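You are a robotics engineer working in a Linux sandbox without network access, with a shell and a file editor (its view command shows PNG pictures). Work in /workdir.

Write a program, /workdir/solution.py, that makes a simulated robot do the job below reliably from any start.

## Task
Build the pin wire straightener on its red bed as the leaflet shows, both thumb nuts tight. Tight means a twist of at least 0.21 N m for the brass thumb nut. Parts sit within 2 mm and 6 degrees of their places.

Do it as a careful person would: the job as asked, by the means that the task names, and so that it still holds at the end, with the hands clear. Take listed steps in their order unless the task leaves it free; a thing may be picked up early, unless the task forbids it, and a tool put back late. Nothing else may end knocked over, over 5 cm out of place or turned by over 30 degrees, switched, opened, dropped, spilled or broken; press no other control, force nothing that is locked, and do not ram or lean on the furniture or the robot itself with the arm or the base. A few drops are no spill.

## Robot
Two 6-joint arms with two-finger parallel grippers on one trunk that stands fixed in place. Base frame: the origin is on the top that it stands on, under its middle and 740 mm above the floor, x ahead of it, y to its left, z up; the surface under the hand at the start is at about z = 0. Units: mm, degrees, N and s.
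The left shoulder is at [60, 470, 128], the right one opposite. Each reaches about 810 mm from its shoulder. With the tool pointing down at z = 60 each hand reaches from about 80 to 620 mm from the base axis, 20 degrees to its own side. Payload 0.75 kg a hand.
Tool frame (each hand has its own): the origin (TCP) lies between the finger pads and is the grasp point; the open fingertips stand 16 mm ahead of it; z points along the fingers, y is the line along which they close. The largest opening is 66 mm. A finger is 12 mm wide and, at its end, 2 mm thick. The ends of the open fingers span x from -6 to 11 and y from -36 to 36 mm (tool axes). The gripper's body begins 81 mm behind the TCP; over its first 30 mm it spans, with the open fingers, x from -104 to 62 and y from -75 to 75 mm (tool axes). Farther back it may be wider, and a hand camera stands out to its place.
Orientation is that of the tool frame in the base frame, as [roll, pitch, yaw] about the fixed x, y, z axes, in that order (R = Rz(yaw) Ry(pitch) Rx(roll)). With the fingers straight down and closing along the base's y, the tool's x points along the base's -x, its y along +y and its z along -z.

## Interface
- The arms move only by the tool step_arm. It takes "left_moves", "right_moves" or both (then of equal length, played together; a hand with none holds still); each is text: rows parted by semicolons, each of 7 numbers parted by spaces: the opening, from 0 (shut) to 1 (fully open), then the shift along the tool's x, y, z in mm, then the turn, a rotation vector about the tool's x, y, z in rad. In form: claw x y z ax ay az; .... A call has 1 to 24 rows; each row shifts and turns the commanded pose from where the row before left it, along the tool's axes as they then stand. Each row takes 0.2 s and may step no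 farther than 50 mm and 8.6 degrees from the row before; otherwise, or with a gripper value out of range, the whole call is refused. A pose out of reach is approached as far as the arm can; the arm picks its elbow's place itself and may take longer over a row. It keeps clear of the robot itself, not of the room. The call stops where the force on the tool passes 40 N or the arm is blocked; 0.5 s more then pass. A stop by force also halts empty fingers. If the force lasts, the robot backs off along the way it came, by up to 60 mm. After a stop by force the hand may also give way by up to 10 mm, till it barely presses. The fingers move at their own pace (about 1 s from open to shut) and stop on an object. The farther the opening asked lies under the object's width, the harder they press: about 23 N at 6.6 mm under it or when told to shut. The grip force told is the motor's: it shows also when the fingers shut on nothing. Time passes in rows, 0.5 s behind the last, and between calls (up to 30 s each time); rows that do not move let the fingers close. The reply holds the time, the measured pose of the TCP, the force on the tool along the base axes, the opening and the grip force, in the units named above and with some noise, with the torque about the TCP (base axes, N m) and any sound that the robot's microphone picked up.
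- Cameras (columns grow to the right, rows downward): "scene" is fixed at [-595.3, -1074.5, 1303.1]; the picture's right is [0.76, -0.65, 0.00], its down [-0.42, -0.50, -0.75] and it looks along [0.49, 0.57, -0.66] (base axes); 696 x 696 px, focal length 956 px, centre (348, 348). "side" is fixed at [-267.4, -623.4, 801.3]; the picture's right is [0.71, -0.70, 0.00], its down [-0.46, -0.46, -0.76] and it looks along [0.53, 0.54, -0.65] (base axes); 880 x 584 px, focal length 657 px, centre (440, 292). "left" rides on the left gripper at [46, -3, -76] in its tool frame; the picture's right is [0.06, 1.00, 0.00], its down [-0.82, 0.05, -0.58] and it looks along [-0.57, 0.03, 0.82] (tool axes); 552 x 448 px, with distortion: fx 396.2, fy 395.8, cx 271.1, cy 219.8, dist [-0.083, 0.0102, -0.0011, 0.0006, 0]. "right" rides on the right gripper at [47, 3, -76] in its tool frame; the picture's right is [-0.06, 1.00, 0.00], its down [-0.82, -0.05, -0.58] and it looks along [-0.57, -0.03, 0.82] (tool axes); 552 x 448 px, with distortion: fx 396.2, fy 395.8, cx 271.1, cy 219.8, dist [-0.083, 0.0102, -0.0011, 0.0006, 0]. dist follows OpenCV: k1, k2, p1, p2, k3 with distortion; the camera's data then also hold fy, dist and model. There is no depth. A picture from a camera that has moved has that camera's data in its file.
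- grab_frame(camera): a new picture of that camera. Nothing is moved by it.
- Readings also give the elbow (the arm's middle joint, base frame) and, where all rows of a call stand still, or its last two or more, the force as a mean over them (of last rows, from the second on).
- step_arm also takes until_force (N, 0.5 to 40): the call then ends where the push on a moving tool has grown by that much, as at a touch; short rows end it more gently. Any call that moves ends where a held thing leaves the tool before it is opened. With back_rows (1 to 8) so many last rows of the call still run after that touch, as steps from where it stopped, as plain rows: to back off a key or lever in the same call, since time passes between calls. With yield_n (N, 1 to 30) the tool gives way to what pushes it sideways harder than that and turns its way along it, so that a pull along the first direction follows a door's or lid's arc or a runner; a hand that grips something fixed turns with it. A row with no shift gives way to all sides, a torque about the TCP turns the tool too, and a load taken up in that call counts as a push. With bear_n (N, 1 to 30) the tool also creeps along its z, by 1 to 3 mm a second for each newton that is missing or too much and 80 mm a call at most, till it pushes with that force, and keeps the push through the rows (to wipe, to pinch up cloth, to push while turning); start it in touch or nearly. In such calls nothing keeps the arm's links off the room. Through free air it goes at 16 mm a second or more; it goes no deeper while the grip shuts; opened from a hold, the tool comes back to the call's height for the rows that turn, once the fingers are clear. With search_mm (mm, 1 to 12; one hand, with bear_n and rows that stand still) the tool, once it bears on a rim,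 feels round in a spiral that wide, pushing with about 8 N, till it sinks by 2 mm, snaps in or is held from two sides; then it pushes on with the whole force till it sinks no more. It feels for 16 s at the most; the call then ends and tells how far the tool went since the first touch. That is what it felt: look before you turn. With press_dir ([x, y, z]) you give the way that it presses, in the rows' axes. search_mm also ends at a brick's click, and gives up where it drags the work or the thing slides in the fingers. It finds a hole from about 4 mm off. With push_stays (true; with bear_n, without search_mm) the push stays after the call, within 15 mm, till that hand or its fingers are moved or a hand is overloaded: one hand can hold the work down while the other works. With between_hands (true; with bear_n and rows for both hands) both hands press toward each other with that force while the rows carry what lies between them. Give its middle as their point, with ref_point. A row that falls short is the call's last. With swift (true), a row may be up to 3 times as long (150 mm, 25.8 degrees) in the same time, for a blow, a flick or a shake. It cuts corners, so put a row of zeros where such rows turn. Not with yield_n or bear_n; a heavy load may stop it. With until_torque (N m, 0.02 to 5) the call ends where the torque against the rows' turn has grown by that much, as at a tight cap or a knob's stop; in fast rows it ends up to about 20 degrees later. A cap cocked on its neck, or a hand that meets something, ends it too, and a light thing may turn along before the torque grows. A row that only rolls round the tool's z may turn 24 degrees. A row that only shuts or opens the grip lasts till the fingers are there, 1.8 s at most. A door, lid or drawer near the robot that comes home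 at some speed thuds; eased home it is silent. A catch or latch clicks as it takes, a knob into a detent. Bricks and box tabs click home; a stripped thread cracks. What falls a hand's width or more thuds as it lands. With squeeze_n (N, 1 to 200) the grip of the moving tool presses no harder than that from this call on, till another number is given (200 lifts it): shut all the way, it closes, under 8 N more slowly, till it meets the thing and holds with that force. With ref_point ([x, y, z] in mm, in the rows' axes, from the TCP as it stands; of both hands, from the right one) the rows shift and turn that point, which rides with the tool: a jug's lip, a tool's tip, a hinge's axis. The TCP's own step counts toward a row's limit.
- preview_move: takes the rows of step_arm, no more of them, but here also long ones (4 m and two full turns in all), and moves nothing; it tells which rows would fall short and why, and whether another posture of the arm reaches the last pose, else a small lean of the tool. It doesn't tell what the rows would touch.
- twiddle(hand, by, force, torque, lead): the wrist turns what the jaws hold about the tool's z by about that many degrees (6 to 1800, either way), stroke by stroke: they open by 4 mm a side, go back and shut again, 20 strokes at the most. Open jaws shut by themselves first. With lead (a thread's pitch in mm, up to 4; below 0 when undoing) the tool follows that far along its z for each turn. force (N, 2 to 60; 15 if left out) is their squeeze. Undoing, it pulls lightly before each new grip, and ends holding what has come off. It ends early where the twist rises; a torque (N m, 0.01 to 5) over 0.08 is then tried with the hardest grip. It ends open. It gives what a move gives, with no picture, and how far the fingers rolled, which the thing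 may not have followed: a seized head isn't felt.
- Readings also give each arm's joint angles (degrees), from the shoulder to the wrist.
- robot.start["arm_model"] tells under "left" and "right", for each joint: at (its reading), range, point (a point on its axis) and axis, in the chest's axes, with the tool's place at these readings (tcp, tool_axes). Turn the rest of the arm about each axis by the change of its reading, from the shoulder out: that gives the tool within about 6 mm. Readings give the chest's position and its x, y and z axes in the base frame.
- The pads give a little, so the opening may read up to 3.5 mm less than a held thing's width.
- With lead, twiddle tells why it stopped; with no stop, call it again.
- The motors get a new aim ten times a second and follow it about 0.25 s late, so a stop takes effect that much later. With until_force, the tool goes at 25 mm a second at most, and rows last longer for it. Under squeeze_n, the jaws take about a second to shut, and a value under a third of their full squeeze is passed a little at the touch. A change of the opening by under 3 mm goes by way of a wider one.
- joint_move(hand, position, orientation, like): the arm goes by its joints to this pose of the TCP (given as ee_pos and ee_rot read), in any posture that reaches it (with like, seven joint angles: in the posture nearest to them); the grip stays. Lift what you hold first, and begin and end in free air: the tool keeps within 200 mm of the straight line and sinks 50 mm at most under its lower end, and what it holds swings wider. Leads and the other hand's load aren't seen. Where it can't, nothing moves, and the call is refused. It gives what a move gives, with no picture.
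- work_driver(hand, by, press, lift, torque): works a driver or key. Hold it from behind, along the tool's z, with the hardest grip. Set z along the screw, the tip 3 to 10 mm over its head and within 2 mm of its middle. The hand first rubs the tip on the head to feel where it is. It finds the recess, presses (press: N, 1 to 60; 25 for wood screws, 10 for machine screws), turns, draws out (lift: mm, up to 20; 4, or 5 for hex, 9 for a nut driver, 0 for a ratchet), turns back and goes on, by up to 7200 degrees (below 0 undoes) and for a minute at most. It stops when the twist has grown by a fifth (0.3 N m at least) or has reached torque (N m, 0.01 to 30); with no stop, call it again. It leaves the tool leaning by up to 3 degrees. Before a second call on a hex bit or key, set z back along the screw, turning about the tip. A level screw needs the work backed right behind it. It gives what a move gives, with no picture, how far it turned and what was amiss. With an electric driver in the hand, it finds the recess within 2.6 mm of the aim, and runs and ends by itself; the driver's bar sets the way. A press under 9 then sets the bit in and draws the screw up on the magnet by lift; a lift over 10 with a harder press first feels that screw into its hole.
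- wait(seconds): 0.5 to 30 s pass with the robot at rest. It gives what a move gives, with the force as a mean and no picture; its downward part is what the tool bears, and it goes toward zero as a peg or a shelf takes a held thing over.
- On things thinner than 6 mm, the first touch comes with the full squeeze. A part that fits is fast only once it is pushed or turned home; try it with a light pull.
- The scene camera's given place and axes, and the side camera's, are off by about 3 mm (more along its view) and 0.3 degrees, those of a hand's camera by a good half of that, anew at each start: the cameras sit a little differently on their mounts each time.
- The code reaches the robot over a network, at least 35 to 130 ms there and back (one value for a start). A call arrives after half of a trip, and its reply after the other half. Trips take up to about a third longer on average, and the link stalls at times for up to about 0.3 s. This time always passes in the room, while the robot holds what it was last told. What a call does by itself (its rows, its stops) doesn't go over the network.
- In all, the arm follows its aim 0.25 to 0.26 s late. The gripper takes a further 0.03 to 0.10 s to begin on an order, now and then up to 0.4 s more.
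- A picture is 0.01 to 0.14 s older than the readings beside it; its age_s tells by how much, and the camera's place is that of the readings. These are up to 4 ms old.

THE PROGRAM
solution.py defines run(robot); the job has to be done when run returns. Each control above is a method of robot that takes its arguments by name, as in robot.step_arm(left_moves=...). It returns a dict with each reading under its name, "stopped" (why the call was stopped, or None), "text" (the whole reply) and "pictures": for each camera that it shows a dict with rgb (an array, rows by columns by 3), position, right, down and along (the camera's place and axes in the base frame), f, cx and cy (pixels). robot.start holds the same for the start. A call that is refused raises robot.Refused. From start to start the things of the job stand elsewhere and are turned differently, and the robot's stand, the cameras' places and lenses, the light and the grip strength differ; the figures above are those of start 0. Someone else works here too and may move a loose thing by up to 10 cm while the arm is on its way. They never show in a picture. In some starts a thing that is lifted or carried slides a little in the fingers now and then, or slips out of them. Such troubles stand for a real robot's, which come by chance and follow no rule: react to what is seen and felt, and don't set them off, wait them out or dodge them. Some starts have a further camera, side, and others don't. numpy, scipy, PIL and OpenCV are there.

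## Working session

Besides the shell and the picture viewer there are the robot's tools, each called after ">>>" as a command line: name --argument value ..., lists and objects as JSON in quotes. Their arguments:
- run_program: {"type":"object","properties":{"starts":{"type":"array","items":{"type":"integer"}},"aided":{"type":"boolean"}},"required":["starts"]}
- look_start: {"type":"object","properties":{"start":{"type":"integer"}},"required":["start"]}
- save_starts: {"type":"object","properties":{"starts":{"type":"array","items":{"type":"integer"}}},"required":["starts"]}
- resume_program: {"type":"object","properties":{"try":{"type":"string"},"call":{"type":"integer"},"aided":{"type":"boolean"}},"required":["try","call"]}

Start 0 reads:
time: 0.0
left_ee_pos: [287.2, 304.7, 334.0]
left_ee_rot: [179.5, -0.6, -180.0]
left_contact_force: [0.8, -0.7, 1.0]
left_ft_torque: [0.01, 0.02, 0.01]
left_grip_width: 65.4
left_finger_force: 0.2
left_joint angles: [36.1, -11.1, 0.0, 81.7, 0.0, 110.2, 36.0]
left_elbow: [62.2, 469.2, 433.4]
right_ee_pos: [395.6, -469.4, 204.0]
right_ee_rot: [-179.9, -0.7, -179.7]
right_contact_force: [-0.7, -0.3, 0.7]
right_ft_torque: [0.0, -0.01, -0.04]
right_grip_width: 66.0
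right_finger_force: 0.1
right_joint angles: [0.2, -3.9, 0.0, 99.2, -0.1, 85.4, -0.2]
right_elbow: [99.1, -469.4, 431.9]
chest position: [-0.3, 0.1, 127.9]
chest axes: [[1.0, 0.0, 0.0], [0.0, 1.0, 0.0], [0.0, 0.0, 1.0]]
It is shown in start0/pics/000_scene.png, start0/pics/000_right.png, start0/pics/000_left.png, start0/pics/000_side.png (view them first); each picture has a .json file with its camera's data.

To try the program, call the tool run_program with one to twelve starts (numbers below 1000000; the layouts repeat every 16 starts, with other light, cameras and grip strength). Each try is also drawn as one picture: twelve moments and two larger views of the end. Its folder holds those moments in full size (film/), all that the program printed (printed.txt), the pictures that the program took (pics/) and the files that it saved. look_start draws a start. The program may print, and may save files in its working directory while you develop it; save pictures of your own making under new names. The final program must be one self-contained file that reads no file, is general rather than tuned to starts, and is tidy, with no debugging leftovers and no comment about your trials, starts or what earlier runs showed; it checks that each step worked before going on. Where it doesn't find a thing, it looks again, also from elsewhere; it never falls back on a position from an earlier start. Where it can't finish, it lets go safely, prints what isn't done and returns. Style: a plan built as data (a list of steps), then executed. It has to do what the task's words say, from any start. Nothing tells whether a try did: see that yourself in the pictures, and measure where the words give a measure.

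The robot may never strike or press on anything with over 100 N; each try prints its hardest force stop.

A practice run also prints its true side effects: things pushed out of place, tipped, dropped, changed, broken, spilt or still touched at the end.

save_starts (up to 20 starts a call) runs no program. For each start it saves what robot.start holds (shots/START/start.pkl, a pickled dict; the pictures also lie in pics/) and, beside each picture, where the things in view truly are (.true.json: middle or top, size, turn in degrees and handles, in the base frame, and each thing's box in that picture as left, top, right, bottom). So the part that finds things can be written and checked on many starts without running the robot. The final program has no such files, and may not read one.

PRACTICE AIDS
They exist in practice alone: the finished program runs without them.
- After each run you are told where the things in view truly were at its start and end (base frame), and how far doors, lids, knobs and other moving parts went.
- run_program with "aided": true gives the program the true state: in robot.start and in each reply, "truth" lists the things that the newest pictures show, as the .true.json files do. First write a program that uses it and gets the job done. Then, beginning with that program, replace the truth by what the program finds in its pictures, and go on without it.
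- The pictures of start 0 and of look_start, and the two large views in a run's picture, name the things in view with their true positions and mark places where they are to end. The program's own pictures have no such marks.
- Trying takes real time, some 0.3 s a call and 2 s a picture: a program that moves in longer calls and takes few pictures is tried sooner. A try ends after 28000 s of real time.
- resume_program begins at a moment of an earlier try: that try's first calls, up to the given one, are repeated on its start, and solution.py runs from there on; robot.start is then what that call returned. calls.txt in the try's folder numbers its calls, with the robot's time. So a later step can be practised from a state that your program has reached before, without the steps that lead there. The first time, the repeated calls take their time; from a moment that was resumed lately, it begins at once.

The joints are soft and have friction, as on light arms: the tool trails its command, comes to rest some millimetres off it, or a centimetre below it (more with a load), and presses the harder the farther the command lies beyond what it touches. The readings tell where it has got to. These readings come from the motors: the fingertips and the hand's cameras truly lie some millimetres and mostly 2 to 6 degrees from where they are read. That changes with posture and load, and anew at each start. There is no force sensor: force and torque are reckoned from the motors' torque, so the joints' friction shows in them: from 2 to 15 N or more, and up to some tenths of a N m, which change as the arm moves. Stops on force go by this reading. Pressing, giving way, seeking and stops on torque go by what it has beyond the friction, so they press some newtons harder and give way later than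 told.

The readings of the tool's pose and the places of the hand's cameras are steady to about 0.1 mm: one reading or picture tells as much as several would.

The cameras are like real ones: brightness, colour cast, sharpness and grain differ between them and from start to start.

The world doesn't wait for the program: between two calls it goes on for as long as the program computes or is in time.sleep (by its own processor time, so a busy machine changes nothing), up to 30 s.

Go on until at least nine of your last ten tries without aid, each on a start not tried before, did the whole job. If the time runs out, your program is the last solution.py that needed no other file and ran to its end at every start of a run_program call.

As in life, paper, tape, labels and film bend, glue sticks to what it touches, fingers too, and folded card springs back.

```bash
cd /workdir; ls -laR . | head -50; cat start0/pics/*.json; nproc; free -g; python3 -c "import cv2,scipy,numpy;print(cv2.__version__,scipy.__version__,numpy.__version__)"
```

```text
.:
total 16
drwxr-xr-x  4 agent agent 4096 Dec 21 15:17 .
drwxr-xr-x 22 root  root  4096 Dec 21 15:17 ..
drwxr-xr-x  2 agent agent 4096 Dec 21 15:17 pics
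drwxr-xr-x  3 agent agent 4096 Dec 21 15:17 start0

./pics:
total 8
drwxr-xr-x 2 agent agent 4096 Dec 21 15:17 .
drwxr-xr-x 4 agent agent 4096 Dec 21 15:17 ..

./start0:
total 12
drwxr-xr-x 3 agent agent 4096 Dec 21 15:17 .
drwxr-xr-x 4 agent agent 4096 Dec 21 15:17 ..
drwxr-xr-x 2 agent agent 4096 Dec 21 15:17 pics

./start0/pics:
total 1688
drwxr-xr-x 2 agent agent   4096 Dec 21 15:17 .
drwxr-xr-x 3 agent agent   4096 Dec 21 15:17 ..
-rw-r--r-- 1 agent agent    273 Jan  1  1970 000_left.json
-rw-r--r-- 1 agent agent 261091 Jan  1  1970 000_left.png
-rw-r--r-- 1 agent agent    276 Jan  1  1970 000_right.json
-rw-r--r-- 1 agent agent 237240 Jan  1  1970 000_right.png
-rw-r--r-- 1 agent agent    198 Jan  1  1970 000_scene.json
-rw-r--r-- 1 agent agent 576379 Jan  1  1970 000_scene.png
-rw-r--r-- 1 agent agent    196 Jan  1  1970 000_side.json
-rw-r--r-- 1 agent agent 623943 Jan  1  1970 000_side.png
{"position": [241.3, 301.6, 409.9], "right": [-0.0605, 0.9981, 0.0081], "down": [0.8226, 0.0453, 0.5668], "along": [0.5654, 0.0409, -0.8238], "f": 396.2, "cx": 271.1, "cy": 219.8, "fy": 395.8, "dist": [-0.083, 0.0102, -0.0011, 0.0006, 0], "model": "radial", "age_s": 0.044}{"position": [349.8, -466.3, 280.9], "right": [0.0532, 0.9986, -0.0031], "down": [0.8237, -0.0422, 0.5655], "along": [0.5645, -0.0327, -0.8248], "f": 396.2, "cx": 271.1, "cy": 219.8, "fy": 395.8, "dist": [-0.083, 0.0102, -0.0011, 0.0006, 0], "model": "radial", "age_s": 0.039}{"position": [-595.3, -1074.5, 1303.1], "right": [0.7629, -0.6466, 0.0], "down": [-0.4249, -0.5014, -0.7537], "along": [0.4873, 0.575, -0.6572], "f": 956.1, "cx": 348.0, "cy": 348.0, "age_s": 0.047}{"position": [-267.4, -623.4, 801.3], "right": [0.7099, -0.7043, 0.0], "down": [-0.4607, -0.4643, -0.7564], "along": [0.5328, 0.537, -0.6541],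 "f": 656.9, "cx": 440.0, "cy": 292.0, "age_s": 0.018}2
               total        used        free      shared  buff/cache   available
Mem:               3           0           3           0           0           3
Swap:              0           0           0
4.12.0 1.16.1 2.3.5
```

View /workdir/start0/pics/000_scene.png

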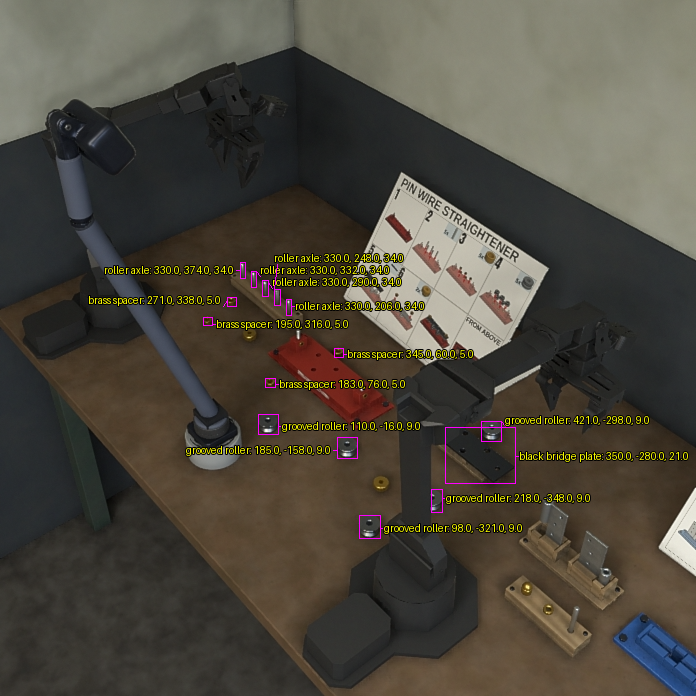

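View /workdir/start0/pics/000_right.png

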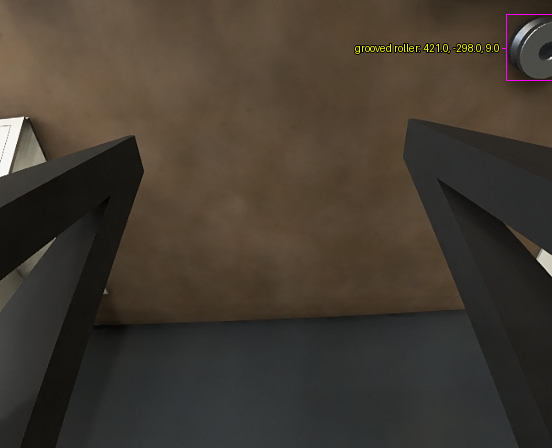

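View /workdir/start0/pics/000_left.png

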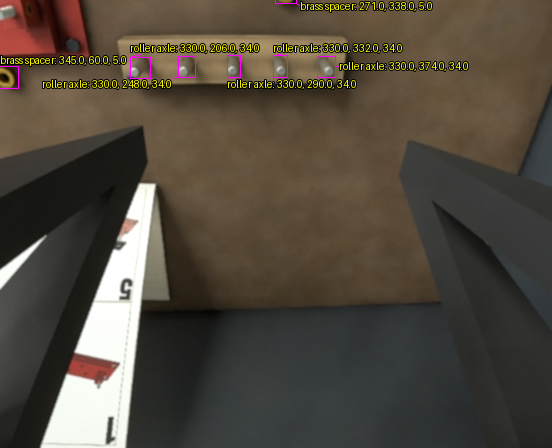

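View /workdir/start0/pics/000_side.png

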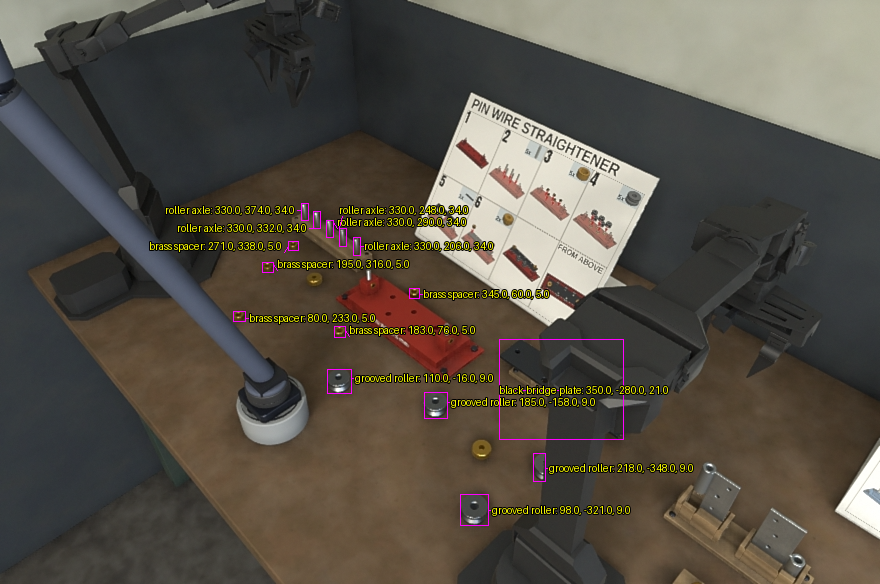

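>>> save_starts --starts '[0,1,2,3,4,5,6,7,8,9,10,11,12,13,14,15]'

```text
shots/0: start.pkl, pics/000_scene.true.json, pics/000_right.true.json, pics/000_left.true.json, pics/000_side.true.json
shots/1: start.pkl, pics/000_scene.true.json, pics/000_right.true.json, pics/000_left.true.json, pics/000_side.true.json
shots/2: start.pkl, pics/000_scene.true.json, pics/000_right.true.json, pics/000_left.true.json, pics/000_side.true.json
shots/3: start.pkl, pics/000_scene.true.json, pics/000_right.true.json, pics/000_left.true.json, pics/000_side.true.json
shots/4: start.pkl, pics/000_scene.true.json, pics/000_right.true.json, pics/000_left.true.json, pics/000_side.true.json
shots/5: start.pkl, pics/000_scene.true.json, pics/000_right.true.json, pics/000_left.true.json, pics/000_side.true.json
shots/6: start.pkl, pics/000_scene.true.json, pics/000_right.true.json, pics/000_left.true.json, pics/000_side.true.json
shots/7: start.pkl, pics/000_scene.true.json, pics/000_right.true.json, pics/000_left.true.json, pics/000_side.true.json
shots/8: start.pkl, pics/000_scene.true.json, pics/000_right.true.json, pics/000_left.true.json, pics/000_side.true.json
shots/9: start.pkl, pics/000_scene.true.json, pics/000_right.true.json, pics/000_left.true.json, pics/000_side.true.json
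shots/10: start.pkl, pics/000_scene.true.json, pics/000_right.true.json, pics/000_left.true.json, pics/000_side.true.json
shots/11: start.pkl, pics/000_scene.true.json, pics/000_right.true.json, pics/000_left.true.json, pics/000_side.true.json
shots/12: start.pkl, pics/000_scene.true.json, pics/000_right.true.json, pics/000_left.true.json, pics/000_side.true.json
shots/13: start.pkl, pics/000_scene.true.json, pics/000_right.true.json, pics/000_left.true.json, pics/000_side.true.json
shots/14: start.pkl, pics/000_scene.true.json, pics/000_right.true.json, pics/000_left.true.json, pics/000_side.true.json
shots/15: start.pkl, pics/000_scene.true.json, pics/000_right.true.json, pics/000_left.true.json, pics/000_side.true.json
```

```bash
cd /workdir; ls shots/0 shots/0/pics; for c in scene side left right; do cat shots/0/pics/000_$c.true.json; echo; done; python3 -c "
import pickle
s=pickle.load(open('shots/0/start.pkl','rb'))
for k,v in s.items():
    if k=='pictures':
        for c,p in v.items(): print(c,{a:(b if a!='rgb' else b.shape) for a,b in p.items()})
    else: print(k,v)
"
```

```text
shots/0:
pics
start.pkl

shots/0/pics:
000_left.json
000_left.png
000_left.true.json
000_right.json
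000_right.png
000_right.true.json
000_scene.json
000_scene.png
000_scene.true.json
000_side.json
000_side.png
000_side.true.json
{"time_s": 0.0, "things": [{"name": "roller axle", "centre": [330.0, 374.0, 34.0], "size": [10.0, 10.0, 52.0], "yaw": -90.0, "tilt": 0, "foot_top_z": [8.0, 60.0], "box": [240, 262, 245, 278]}, {"name": "brass spacer", "centre": [195.0, 316.0, 5.0], "size": [19.0, 19.0, 9.0], "yaw": -106.0, "tilt": 0, "foot_top_z": [0.0, 9.0], "box": [203, 317, 212, 325]}, {"name": "grooved roller", "centre": [185.0, -158.0, 9.0], "size": [36.0, 36.0, 18.0], "yaw": -65.0, "tilt": 0, "foot_top_z": [0.0, 18.0], "box": [337, 437, 357, 458]}, {"name": "roller axle", "centre": [330.0, 332.0, 34.0], "size": [10.0, 10.0, 52.0], "yaw": -90.0, "tilt": 0, "foot_top_z": [8.0, 60.0], "box": [251, 271, 256, 287]}, {"name": "brass spacer", "centre": [183.0, 76.0, 5.0], "size": [19.0, 19.0, 9.0], "yaw": -138.0, "tilt": 0, "foot_top_z": [0.0, 9.0], "box": [265, 378, 275, 387]}, {"name": "grooved roller", "centre": [421.0, -298.0, 9.0], "size": [36.0, 36.0, 18.0], "yaw": 11.0, "tilt": 0, "foot_top_z": [0.0, 18.0], "box": [481, 421, 501, 441]}, {"name": "roller axle", "centre": [330.0, 290.0, 34.0], "size": [10.0, 10.0, 52.0], "yaw": -90.0, "tilt": 0, "foot_top_z": [8.0, 60.0], "box": [262, 280, 268, 296]}, {"name": "brass spacer", "centre": [80.0, 233.0, 5.0], "size": [19.0, 19.0, 9.0], "yaw": -74.0, "tilt": 0, "foot_top_z": [0.0, 9.0]}, {"name": "grooved roller", "centre": [98.0, -321.0, 9.0], "size": [36.0, 36.0, 18.0], "yaw": 170.0, "tilt": 0, "foot_top_z": [0.0, 18.0], "box": [359, 515, 380, 538]}, {"name": "roller axle", "centre": [330.0, 248.0, 34.0], "size": [10.0, 10.0, 52.0], "yaw": -90.0, "tilt": 0, "foot_top_z": [8.0, 60.0], "box": [274, 289, 280, 305]}, {"name": "brass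 spacer", "centre": [271.0, 338.0, 5.0], "size": [19.0, 19.0, 9.0], "yaw": 104.0, "tilt": 0, "foot_top_z": [0.0, 9.0], "box": [227, 297, 236, 306]}, {"name": "grooved roller", "centre": [218.0, -348.0, 9.0], "size": [36.0, 36.0, 18.0], "yaw": -75.0, "tilt": 0, "foot_top_z": [0.0, 18.0], "box": [431, 489, 442, 512]}, {"name": "roller axle", "centre": [330.0, 206.0, 34.0], "size": [10.0, 10.0, 52.0], "yaw": -90.0, "tilt": 0, "foot_top_z": [8.0, 60.0], "box": [286, 299, 291, 315]}, {"name": "brass spacer", "centre": [345.0, 60.0, 5.0], "size": [19.0, 19.0, 9.0], "yaw": -140.0, "tilt": 0, "foot_top_z": [0.0, 9.0], "box": [334, 348, 343, 357]}, {"name": "grooved roller", "centre": [110.0, -16.0, 9.0], "size": [36.0, 36.0, 18.0], "yaw": 1.0, "tilt": 0, "foot_top_z": [0.0, 18.0], "box": [258, 414, 278, 434]}, {"name": "black bridge plate", "centre": [350.0, -280.0, 21.0], "size": [228.0, 54.0, 6.0], "yaw": -90.0, "tilt": 0, "foot_top_z": [18.0, 24.0], "box": [445, 427, 515, 483]}]}
{"time_s": 0.0, "things": [{"name": "roller axle", "centre": [330.0, 374.0, 34.0], "size": [10.0, 10.0, 52.0], "yaw": -90.0, "tilt": 0, "foot_top_z": [8.0, 60.0], "box": [301, 203, 308, 220]}, {"name": "brass spacer", "centre": [195.0, 316.0, 5.0], "size": [19.0, 19.0, 9.0], "yaw": -106.0, "tilt": 0, "foot_top_z": [0.0, 9.0], "box": [262, 262, 273, 272]}, {"name": "grooved roller", "centre": [185.0, -158.0, 9.0], "size": [36.0, 36.0, 18.0], "yaw": -65.0, "tilt": 0, "foot_top_z": [0.0, 18.0], "box": [424, 392, 447, 418]}, {"name": "roller axle", "centre": [330.0, 332.0, 34.0], "size": [10.0, 10.0, 52.0], "yaw": -90.0, "tilt": 0, "foot_top_z": [8.0, 60.0], "box": [313, 211, 320, 228]}, {"name": "brass spacer", "centre": [183.0, 76.0, 5.0], "size": [19.0, 19.0, 9.0], "yaw": -138.0, "tilt": 0, "foot_top_z":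 [0.0, 9.0], "box": [334, 326, 345, 337]}, {"name": "grooved roller", "centre": [421.0, -298.0, 9.0], "size": [36.0, 36.0, 18.0], "yaw": 11.0, "tilt": 0, "foot_top_z": [0.0, 18.0]}, {"name": "roller axle", "centre": [330.0, 290.0, 34.0], "size": [10.0, 10.0, 52.0], "yaw": -90.0, "tilt": 0, "foot_top_z": [8.0, 60.0], "box": [326, 220, 333, 237]}, {"name": "brass spacer", "centre": [80.0, 233.0, 5.0], "size": [19.0, 19.0, 9.0], "yaw": -74.0, "tilt": 0, "foot_top_z": [0.0, 9.0], "box": [233, 311, 245, 321]}, {"name": "grooved roller", "centre": [98.0, -321.0, 9.0], "size": [36.0, 36.0, 18.0], "yaw": 170.0, "tilt": 0, "foot_top_z": [0.0, 18.0], "box": [460, 494, 488, 525]}, {"name": "roller axle", "centre": [330.0, 248.0, 34.0], "size": [10.0, 10.0, 52.0], "yaw": -90.0, "tilt": 0, "foot_top_z": [8.0, 60.0], "box": [339, 228, 346, 246]}, {"name": "brass spacer", "centre": [271.0, 338.0, 5.0], "size": [19.0, 19.0, 9.0], "yaw": 104.0, "tilt": 0, "foot_top_z": [0.0, 9.0], "box": [288, 241, 298, 250]}, {"name": "grooved roller", "centre": [218.0, -348.0, 9.0], "size": [36.0, 36.0, 18.0], "yaw": -75.0, "tilt": 0, "foot_top_z": [0.0, 18.0], "box": [533, 453, 545, 481]}, {"name": "roller axle", "centre": [330.0, 206.0, 34.0], "size": [10.0, 10.0, 52.0], "yaw": -90.0, "tilt": 0, "foot_top_z": [8.0, 60.0], "box": [353, 237, 360, 255]}, {"name": "brass spacer", "centre": [345.0, 60.0, 5.0], "size": [19.0, 19.0, 9.0], "yaw": -140.0, "tilt": 0, "foot_top_z": [0.0, 9.0], "box": [409, 288, 419, 298]}, {"name": "grooved roller", "centre": [110.0, -16.0, 9.0], "size": [36.0, 36.0, 18.0], "yaw": 1.0, "tilt": 0, "foot_top_z": [0.0, 18.0], "box": [327, 369, 351, 393]}, {"name": "black bridge plate", "centre": [350.0, -280.0, 21.0], "size": [228.0, 54.0, 6.0], "yaw": -90.0, "tilt": 0, "foot_top_z":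 [18.0, 24.0], "box": [499, 339, 623, 439]}]}
{"time_s": 0.0, "things": [{"name": "roller axle", "centre": [330.0, 374.0, 34.0], "size": [10.0, 10.0, 52.0], "yaw": -90.0, "tilt": 0, "foot_top_z": [8.0, 60.0], "box": [317, 56, 335, 77]}, {"name": "brass spacer", "centre": [195.0, 316.0, 5.0], "size": [19.0, 19.0, 9.0], "yaw": -106.0, "tilt": 0, "foot_top_z": [0.0, 9.0]}, {"name": "grooved roller", "centre": [185.0, -158.0, 9.0], "size": [36.0, 36.0, 18.0], "yaw": -65.0, "tilt": 0, "foot_top_z": [0.0, 18.0]}, {"name": "roller axle", "centre": [330.0, 332.0, 34.0], "size": [10.0, 10.0, 52.0], "yaw": -90.0, "tilt": 0, "foot_top_z": [8.0, 60.0], "box": [273, 55, 287, 77]}, {"name": "brass spacer", "centre": [183.0, 76.0, 5.0], "size": [19.0, 19.0, 9.0], "yaw": -138.0, "tilt": 0, "foot_top_z": [0.0, 9.0]}, {"name": "grooved roller", "centre": [421.0, -298.0, 9.0], "size": [36.0, 36.0, 18.0], "yaw": 11.0, "tilt": 0, "foot_top_z": [0.0, 18.0]}, {"name": "roller axle", "centre": [330.0, 290.0, 34.0], "size": [10.0, 10.0, 52.0], "yaw": -90.0, "tilt": 0, "foot_top_z": [8.0, 60.0], "box": [227, 55, 240, 77]}, {"name": "brass spacer", "centre": [80.0, 233.0, 5.0], "size": [19.0, 19.0, 9.0], "yaw": -74.0, "tilt": 0, "foot_top_z": [0.0, 9.0]}, {"name": "grooved roller", "centre": [98.0, -321.0, 9.0], "size": [36.0, 36.0, 18.0], "yaw": 170.0, "tilt": 0, "foot_top_z": [0.0, 18.0]}, {"name": "roller axle", "centre": [330.0, 248.0, 34.0], "size": [10.0, 10.0, 52.0], "yaw": -90.0, "tilt": 0, "foot_top_z": [8.0, 60.0], "box": [178, 56, 195, 77]}, {"name": "brass spacer", "centre": [271.0, 338.0, 5.0], "size": [19.0, 19.0, 9.0], "yaw": 104.0, "tilt": 0, "foot_top_z": [0.0, 9.0], "box": [275, -20, 296, 3]}, {"name": "grooved roller", "centre": [218.0, -348.0, 9.0], "size": [36.0, 36.0, 18.0],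 "yaw": -75.0, "tilt": 0, "foot_top_z": [0.0, 18.0]}, {"name": "roller axle", "centre": [330.0, 206.0, 34.0], "size": [10.0, 10.0, 52.0], "yaw": -90.0, "tilt": 0, "foot_top_z": [8.0, 60.0], "box": [130, 57, 150, 78]}, {"name": "brass spacer", "centre": [345.0, 60.0, 5.0], "size": [19.0, 19.0, 9.0], "yaw": -140.0, "tilt": 0, "foot_top_z": [0.0, 9.0], "box": [-6, 66, 18, 88]}, {"name": "grooved roller", "centre": [110.0, -16.0, 9.0], "size": [36.0, 36.0, 18.0], "yaw": 1.0, "tilt": 0, "foot_top_z": [0.0, 18.0]}, {"name": "black bridge plate", "centre": [350.0, -280.0, 21.0], "size": [228.0, 54.0, 6.0], "yaw": -90.0, "tilt": 0, "foot_top_z": [18.0, 24.0]}]}
{"time_s": 0.0, "things": [{"name": "roller axle", "centre": [330.0, 374.0, 34.0], "size": [10.0, 10.0, 52.0], "yaw": -90.0, "tilt": 0, "foot_top_z": [8.0, 60.0]}, {"name": "brass spacer", "centre": [195.0, 316.0, 5.0], "size": [19.0, 19.0, 9.0], "yaw": -106.0, "tilt": 0, "foot_top_z": [0.0, 9.0]}, {"name": "grooved roller", "centre": [185.0, -158.0, 9.0], "size": [36.0, 36.0, 18.0], "yaw": -65.0, "tilt": 0, "foot_top_z": [0.0, 18.0]}, {"name": "roller axle", "centre": [330.0, 332.0, 34.0], "size": [10.0, 10.0, 52.0], "yaw": -90.0, "tilt": 0, "foot_top_z": [8.0, 60.0]}, {"name": "brass spacer", "centre": [183.0, 76.0, 5.0], "size": [19.0, 19.0, 9.0], "yaw": -138.0, "tilt": 0, "foot_top_z": [0.0, 9.0]}, {"name": "grooved roller", "centre": [421.0, -298.0, 9.0], "size": [36.0, 36.0, 18.0], "yaw": 11.0, "tilt": 0, "foot_top_z": [0.0, 18.0], "box": [506, 14, 560, 80]}, {"name": "roller axle", "centre": [330.0, 290.0, 34.0], "size": [10.0, 10.0, 52.0], "yaw": -90.0, "tilt": 0, "foot_top_z": [8.0, 60.0]}, {"name": "brass spacer", "centre": [80.0, 233.0, 5.0], "size": [19.0, 19.0, 9.0], "yaw": -74.0, "tilt": 0, "foot_top_z": [0.0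, 9.0]}, {"name": "grooved roller", "centre": [98.0, -321.0, 9.0], "size": [36.0, 36.0, 18.0], "yaw": 170.0, "tilt": 0, "foot_top_z": [0.0, 18.0]}, {"name": "roller axle", "centre": [330.0, 248.0, 34.0], "size": [10.0, 10.0, 52.0], "yaw": -90.0, "tilt": 0, "foot_top_z": [8.0, 60.0]}, {"name": "brass spacer", "centre": [271.0, 338.0, 5.0], "size": [19.0, 19.0, 9.0], "yaw": 104.0, "tilt": 0, "foot_top_z": [0.0, 9.0]}, {"name": "grooved roller", "centre": [218.0, -348.0, 9.0], "size": [36.0, 36.0, 18.0], "yaw": -75.0, "tilt": 0, "foot_top_z": [0.0, 18.0]}, {"name": "roller axle", "centre": [330.0, 206.0, 34.0], "size": [10.0, 10.0, 52.0], "yaw": -90.0, "tilt": 0, "foot_top_z": [8.0, 60.0]}, {"name": "brass spacer", "centre": [345.0, 60.0, 5.0], "size": [19.0, 19.0, 9.0], "yaw": -140.0, "tilt": 0, "foot_top_z": [0.0, 9.0]}, {"name": "grooved roller", "centre": [110.0, -16.0, 9.0], "size": [36.0, 36.0, 18.0], "yaw": 1.0, "tilt": 0, "foot_top_z": [0.0, 18.0]}, {"name": "black bridge plate", "centre": [350.0, -280.0, 21.0], "size": [228.0, 54.0, 6.0], "yaw": -90.0, "tilt": 0, "foot_top_z": [18.0, 24.0]}]}
stopped None
text time: 0.0
left_ee_pos: [287.2, 304.7, 334.0]
left_ee_rot: [179.5, -0.6, -180.0]
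left_contact_force: [0.8, -0.7, 1.0]
left_ft_torque: [0.01, 0.02, 0.01]
left_grip_width: 65.4
left_finger_force: 0.2
left_joint angles: [36.1, -11.1, 0.0, 81.7, 0.0, 110.2, 36.0]
left_elbow: [62.2, 469.2, 433.4]
right_ee_pos: [395.6, -469.4, 204.0]
right_ee_rot: [-179.9, -0.7, -179.7]
right_contact_force: [-0.7, -0.3, 0.7]
right_ft_torque: [0.0, -0.01, -0.04]
right_grip_width: 66.0
right_finger_force: 0.1
right_joint angles: [0.2, -3.9, 0.0, 99.2, -0.1, 85.4, -0.2]
right_elbow: [99.1, -469.4, 431.9]
chest position: [-0.3, 0.1, 127.9]
chest axes: [[1.0, 0.0, 0.0], [0.0, 1.0, 0.0], [0.0, 0.0, 1.0]]
time 0.0
left_ee_pos [287.2, 304.7, 334.0]
left_ee_rot [179.5, -0.6, -180.0]
left_contact_force [0.8, -0.7, 1.0]
left_ft_torque [0.01, 0.02, 0.01]
left_grip_width 65.4
left_finger_force 0.2
left_joint angles [36.1, -11.1, 0.0, 81.7, 0.0, 110.2, 36.0]
left_elbow [62.2, 469.2, 433.4]
right_ee_pos [395.6, -469.4, 204.0]
right_ee_rot [-179.9, -0.7, -179.7]
right_contact_force [-0.7, -0.3, 0.7]
right_ft_torque [0.0, -0.01, -0.04]
right_grip_width 66.0
right_finger_force 0.1
right_joint angles [0.2, -3.9, 0.0, 99.2, -0.1, 85.4, -0.2]
right_elbow [99.1, -469.4, 431.9]
chest position [-0.3, 0.1, 127.9]
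chest axes [[1.0, 0.0, 0.0], [0.0, 1.0, 0.0], [0.0, 0.0, 1.0]]
scene {'position': array([ -595.3, -1074.5,  1303.1]), 'right': array([ 0.7629, -0.6466,  0.    ]), 'down': array([-0.4249, -0.5014, -0.7537]), 'along': array([ 0.4873,  0.575 , -0.6572]), 'f': 956.1, 'cx': 348.0, 'cy': 348.0, 'age_s': 0.047, 'rgb': (696, 696, 3)}
right {'position': array([ 349.8, -466.3,  280.9]), 'right': array([ 0.0532,  0.9986, -0.0031]), 'down': array([ 0.8237, -0.0422,  0.5655]), 'along': array([ 0.5645, -0.0327, -0.8248]), 'f': 396.2, 'cx': 271.1, 'cy': 219.8, 'fy': 395.8, 'dist': array([-0.083 ,  0.0102, -0.0011,  0.0006,  0.    ]), 'model': 'radial', 'age_s': 0.039, 'rgb': (448, 552, 3)}
left {'position': array([241.3, 301.6, 409.9]), 'right': array([-0.0605,  0.9981,  0.0081]), 'down': array([0.8226, 0.0453, 0.5668]), 'along': array([ 0.5654,  0.0409, -0.8238]), 'f': 396.2, 'cx': 271.1, 'cy': 219.8, 'fy': 395.8, 'dist': array([-0.083 ,  0.0102, -0.0011,  0.0006,  0.    ]), 'model': 'radial', 'age_s': 0.044, 'rgb': (448, 552, 3)}
side {'position': array([-267.4, -623.4,  801.3]), 'right': array([ 0.7099, -0.7043,  0.    ]), 'down': array([-0.4607, -0.4643, -0.7564]), 'along': array([ 0.5328,  0.537 , -0.6541]), 'f': 656.9, 'cx': 440.0, 'cy': 292.0, 'age_s': 0.018, 'rgb': (584, 880, 3)}
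arm_model {'left': {'at': [36.07, -11.1, 0.0, 81.66, 0.0, 110.21, 35.98], 'range': [[-175.0, 175.0], [-104.0, 70.0], [0.0, 0.0], [2.0, 178.0], [-175.0, 175.0], [-105.0, 126.0], [-175.0, 175.0]], 'point': [[60.0, 470.0, -48.0], [60.0, 470.0, 0.0], [60.0, 470.0, 0.0], [60.6, 469.6, 305.9], [213.0, 358.5, 372.4], [289.2, 303.0, 405.7], [288.1, 303.9, 301.0]], 'axis': [[0.0, 0.0, -1.0], [0.5888, 0.8083, 0.0], [0.0, 0.0, 0.0], [0.5888, 0.8083, 0.0], [-0.7622, 0.5552, -0.3328], [0.5888, 0.8083, 0.0001], [0.0109, -0.008, 0.9999]], 'slides': [False, False, False, False, False, False, False], 'tcp': [287.1, 304.6, 206.0], 'tool_axes': [[-0.9999, 0.0007, 0.0101], [0.0008, 1.0, 0.008], [-0.0101, 0.008, -0.9999]]}, 'right': {'at': [0.16, -3.86, 0.0, 99.16, -0.12, 85.4, -0.17], 'range': [[-175.0, 175.0], [-104.0, 70.0], [0.0, 0.0], [2.0, 178.0], [-175.0, 175.0], [-105.0, 126.0], [-175.0, 175.0]], 'point': [[60.0, -470.0, -48.0], [60.0, -470.0, 0.0], [60.0, -470.0, 0.0], [99.2, -469.9, 303.4], [298.3, -469.3, 284.9], [397.9, -469.1, 275.7], [396.6, -469.3, 170.9]], 'axis': [[0.0, 0.0, 1.0], [-0.0028, 1.0, 0.0], [0.0, 0.0, 0.0], [-0.0028, 1.0, 0.0], [0.9957, 0.0027, -0.0923], [-0.003, 1.0, -0.0021], [-0.0122, -0.0022, -0.9999]], 'slides': [False, False, False, False, False, False, False], 'tcp': [395.6, -469.5, 75.9], 'tool_axes': [[-0.9999, -0.0052, 0.0114], [-0.0052, 1.0, -0.0021], [-0.0114, -0.0022, -0.9999]]}}
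```

```bash
cd /workdir; mkdir -p v; python3 -c "
import pickle,cv2,numpy as np
ims=[]
for i in range(16):
    s=pickle.load(open(f'shots/{i}/start.pkl','rb'))
    print(i,list(s['pictures']),s['left_ee_pos'],s['right_ee_pos'],s['pictures']['scene']['position'],s['pictures']['scene']['f'],s['chest position'],s['pictures']['left']['f'],s['pictures']['left']['rgb'].shape)
    ims.append(s['pictures']['scene']['rgb'][...,::-1])
for k in range(4):
    a=np.vstack([np.hstack(ims[4*k:4*k+2]),np.hstack(ims[4*k+2:4*k+4])])
    cv2.imwrite(f'v/sc{k}.png',a)
s=pickle.load(open(f'shots/0/start.pkl','rb'))
im=s['pictures']['side']['rgb'][...,::-1]
cv2.imwrite('v/leaf.png',cv2.resize(im[80:340,400:680],None,fx=4,fy=4,interpolation=cv2.INTER_CUBIC))
"
```

```text
0 ['scene', 'right', 'left', 'side'] [287.2, 304.7, 334.0] [395.6, -469.4, 204.0] [ -595.3 -1074.5  1303.1] 956.1 [-0.3, 0.1, 127.9] 396.2 (448, 552, 3)
1 ['scene', 'right', 'left', 'side'] [379.0, 308.1, 238.3] [351.2, -45.7, 239.6] [-419.5 -785.4 1054. ] 956.1 [0.2, 0.0, 128.0] 396.2 (448, 552, 3)
2 ['scene', 'right', 'left', 'side'] [297.3, 294.7, 336.0] [395.2, -469.9, 203.3] [-316.5 -591.3  698.7] 869.6 [-0.1, 0.1, 127.9] 396.2 (448, 552, 3)
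3 ['scene', 'right', 'left', 'side'] [375.1, 334.1, 238.4] [287.6, -26.0, 236.9] [-212.4 -692.  1144.6] 925.7 [0.0, -0.0, 128.0] 396.2 (448, 552, 3)
4 ['scene', 'right', 'left', 'side'] [307.6, 283.9, 340.2] [395.4, -469.5, 203.2] [-155.5 -464.7  946.7] 738.8 [-0.0, 0.0, 128.0] 396.2 (448, 552, 3)
5 ['scene', 'right', 'left', 'side'] [264.4, 325.0, 367.7] [395.6, -470.9, 203.4] [ -49.6 -507.8  963. ] 649.1 [-0.0, -0.0, 127.9] 396.2 (448, 552, 3)
6 ['scene', 'right', 'left', 'side'] [304.3, 287.6, 340.1] [349.7, -47.6, 236.6] [-226.8 -527.9  889.7] 710.9 [0.2, -0.1, 128.1] 396.2 (448, 552, 3)
7 ['scene', 'right', 'left', 'side'] [278.7, 218.0, 319.6] [351.7, -40.2, 227.3] [-170.4   -7.7 1452.3] 956.1 [0.2, -0.0, 128.1] 396.2 (448, 552, 3)
8 ['scene', 'right', 'left', 'side'] [341.2, 241.5, 238.7] [286.5, -36.2, 269.3] [-339.   437.4  726. ] 758.9 [0.2, 0.0, 128.1] 396.2 (448, 552, 3)
9 ['scene', 'right', 'left', 'side'] [267.2, 322.2, 330.5] [395.3, -470.4, 203.4] [ -98.4 -467.5  944.6] 679.0 [-0.2, -0.1, 127.9] 396.2 (448, 552, 3)
10 ['scene', 'right', 'left', 'side'] [285.4, 209.3, 287.0] [347.7, -64.7, 236.5] [-164.1 -833.4 1098.1] 956.1 [-0.1, -0.0, 128.1] 396.2 (448, 552, 3)
11 ['scene', 'right', 'left', 'side'] [304.9, 177.3, 238.4] [339.5, -94.4, 237.4] [-490.3 -711.9  965.4] 906.2 [0.0, 0.1, 127.8] 396.2 (448, 552, 3)
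12 ['scene', 'right', 'left', 'side'] [291.4, 200.0, 266.1] [287.1, -27.1, 236.8] [-159.4  354.8  885.2] 637.8 [-0.0, 0.0, 128.0] 396.2 (448, 552, 3)
13 ['scene', 'right', 'left', 'side'] [273.7, 394.0, 356.2] [395.5, -469.6, 203.5] [ -12.5 -484.6  982.1] 813.8 [-0.0, 0.1, 128.0] 396.2 (448, 552, 3)
14 ['scene', 'right', 'left', 'side'] [318.4, 151.7, 238.1] [272.2, -96.3, 283.7] [ 300.1 -842.9  701.1] 659.1 [-0.0, -0.1, 128.1] 396.2 (448, 552, 3)
15 ['scene', 'right', 'left', 'side'] [273.7, 317.2, 345.8] [395.6, -470.5, 203.6] [ -47.1 -546.5  945.8] 715.2 [0.1, 0.1, 128.1] 396.2 (448, 552, 3)
```

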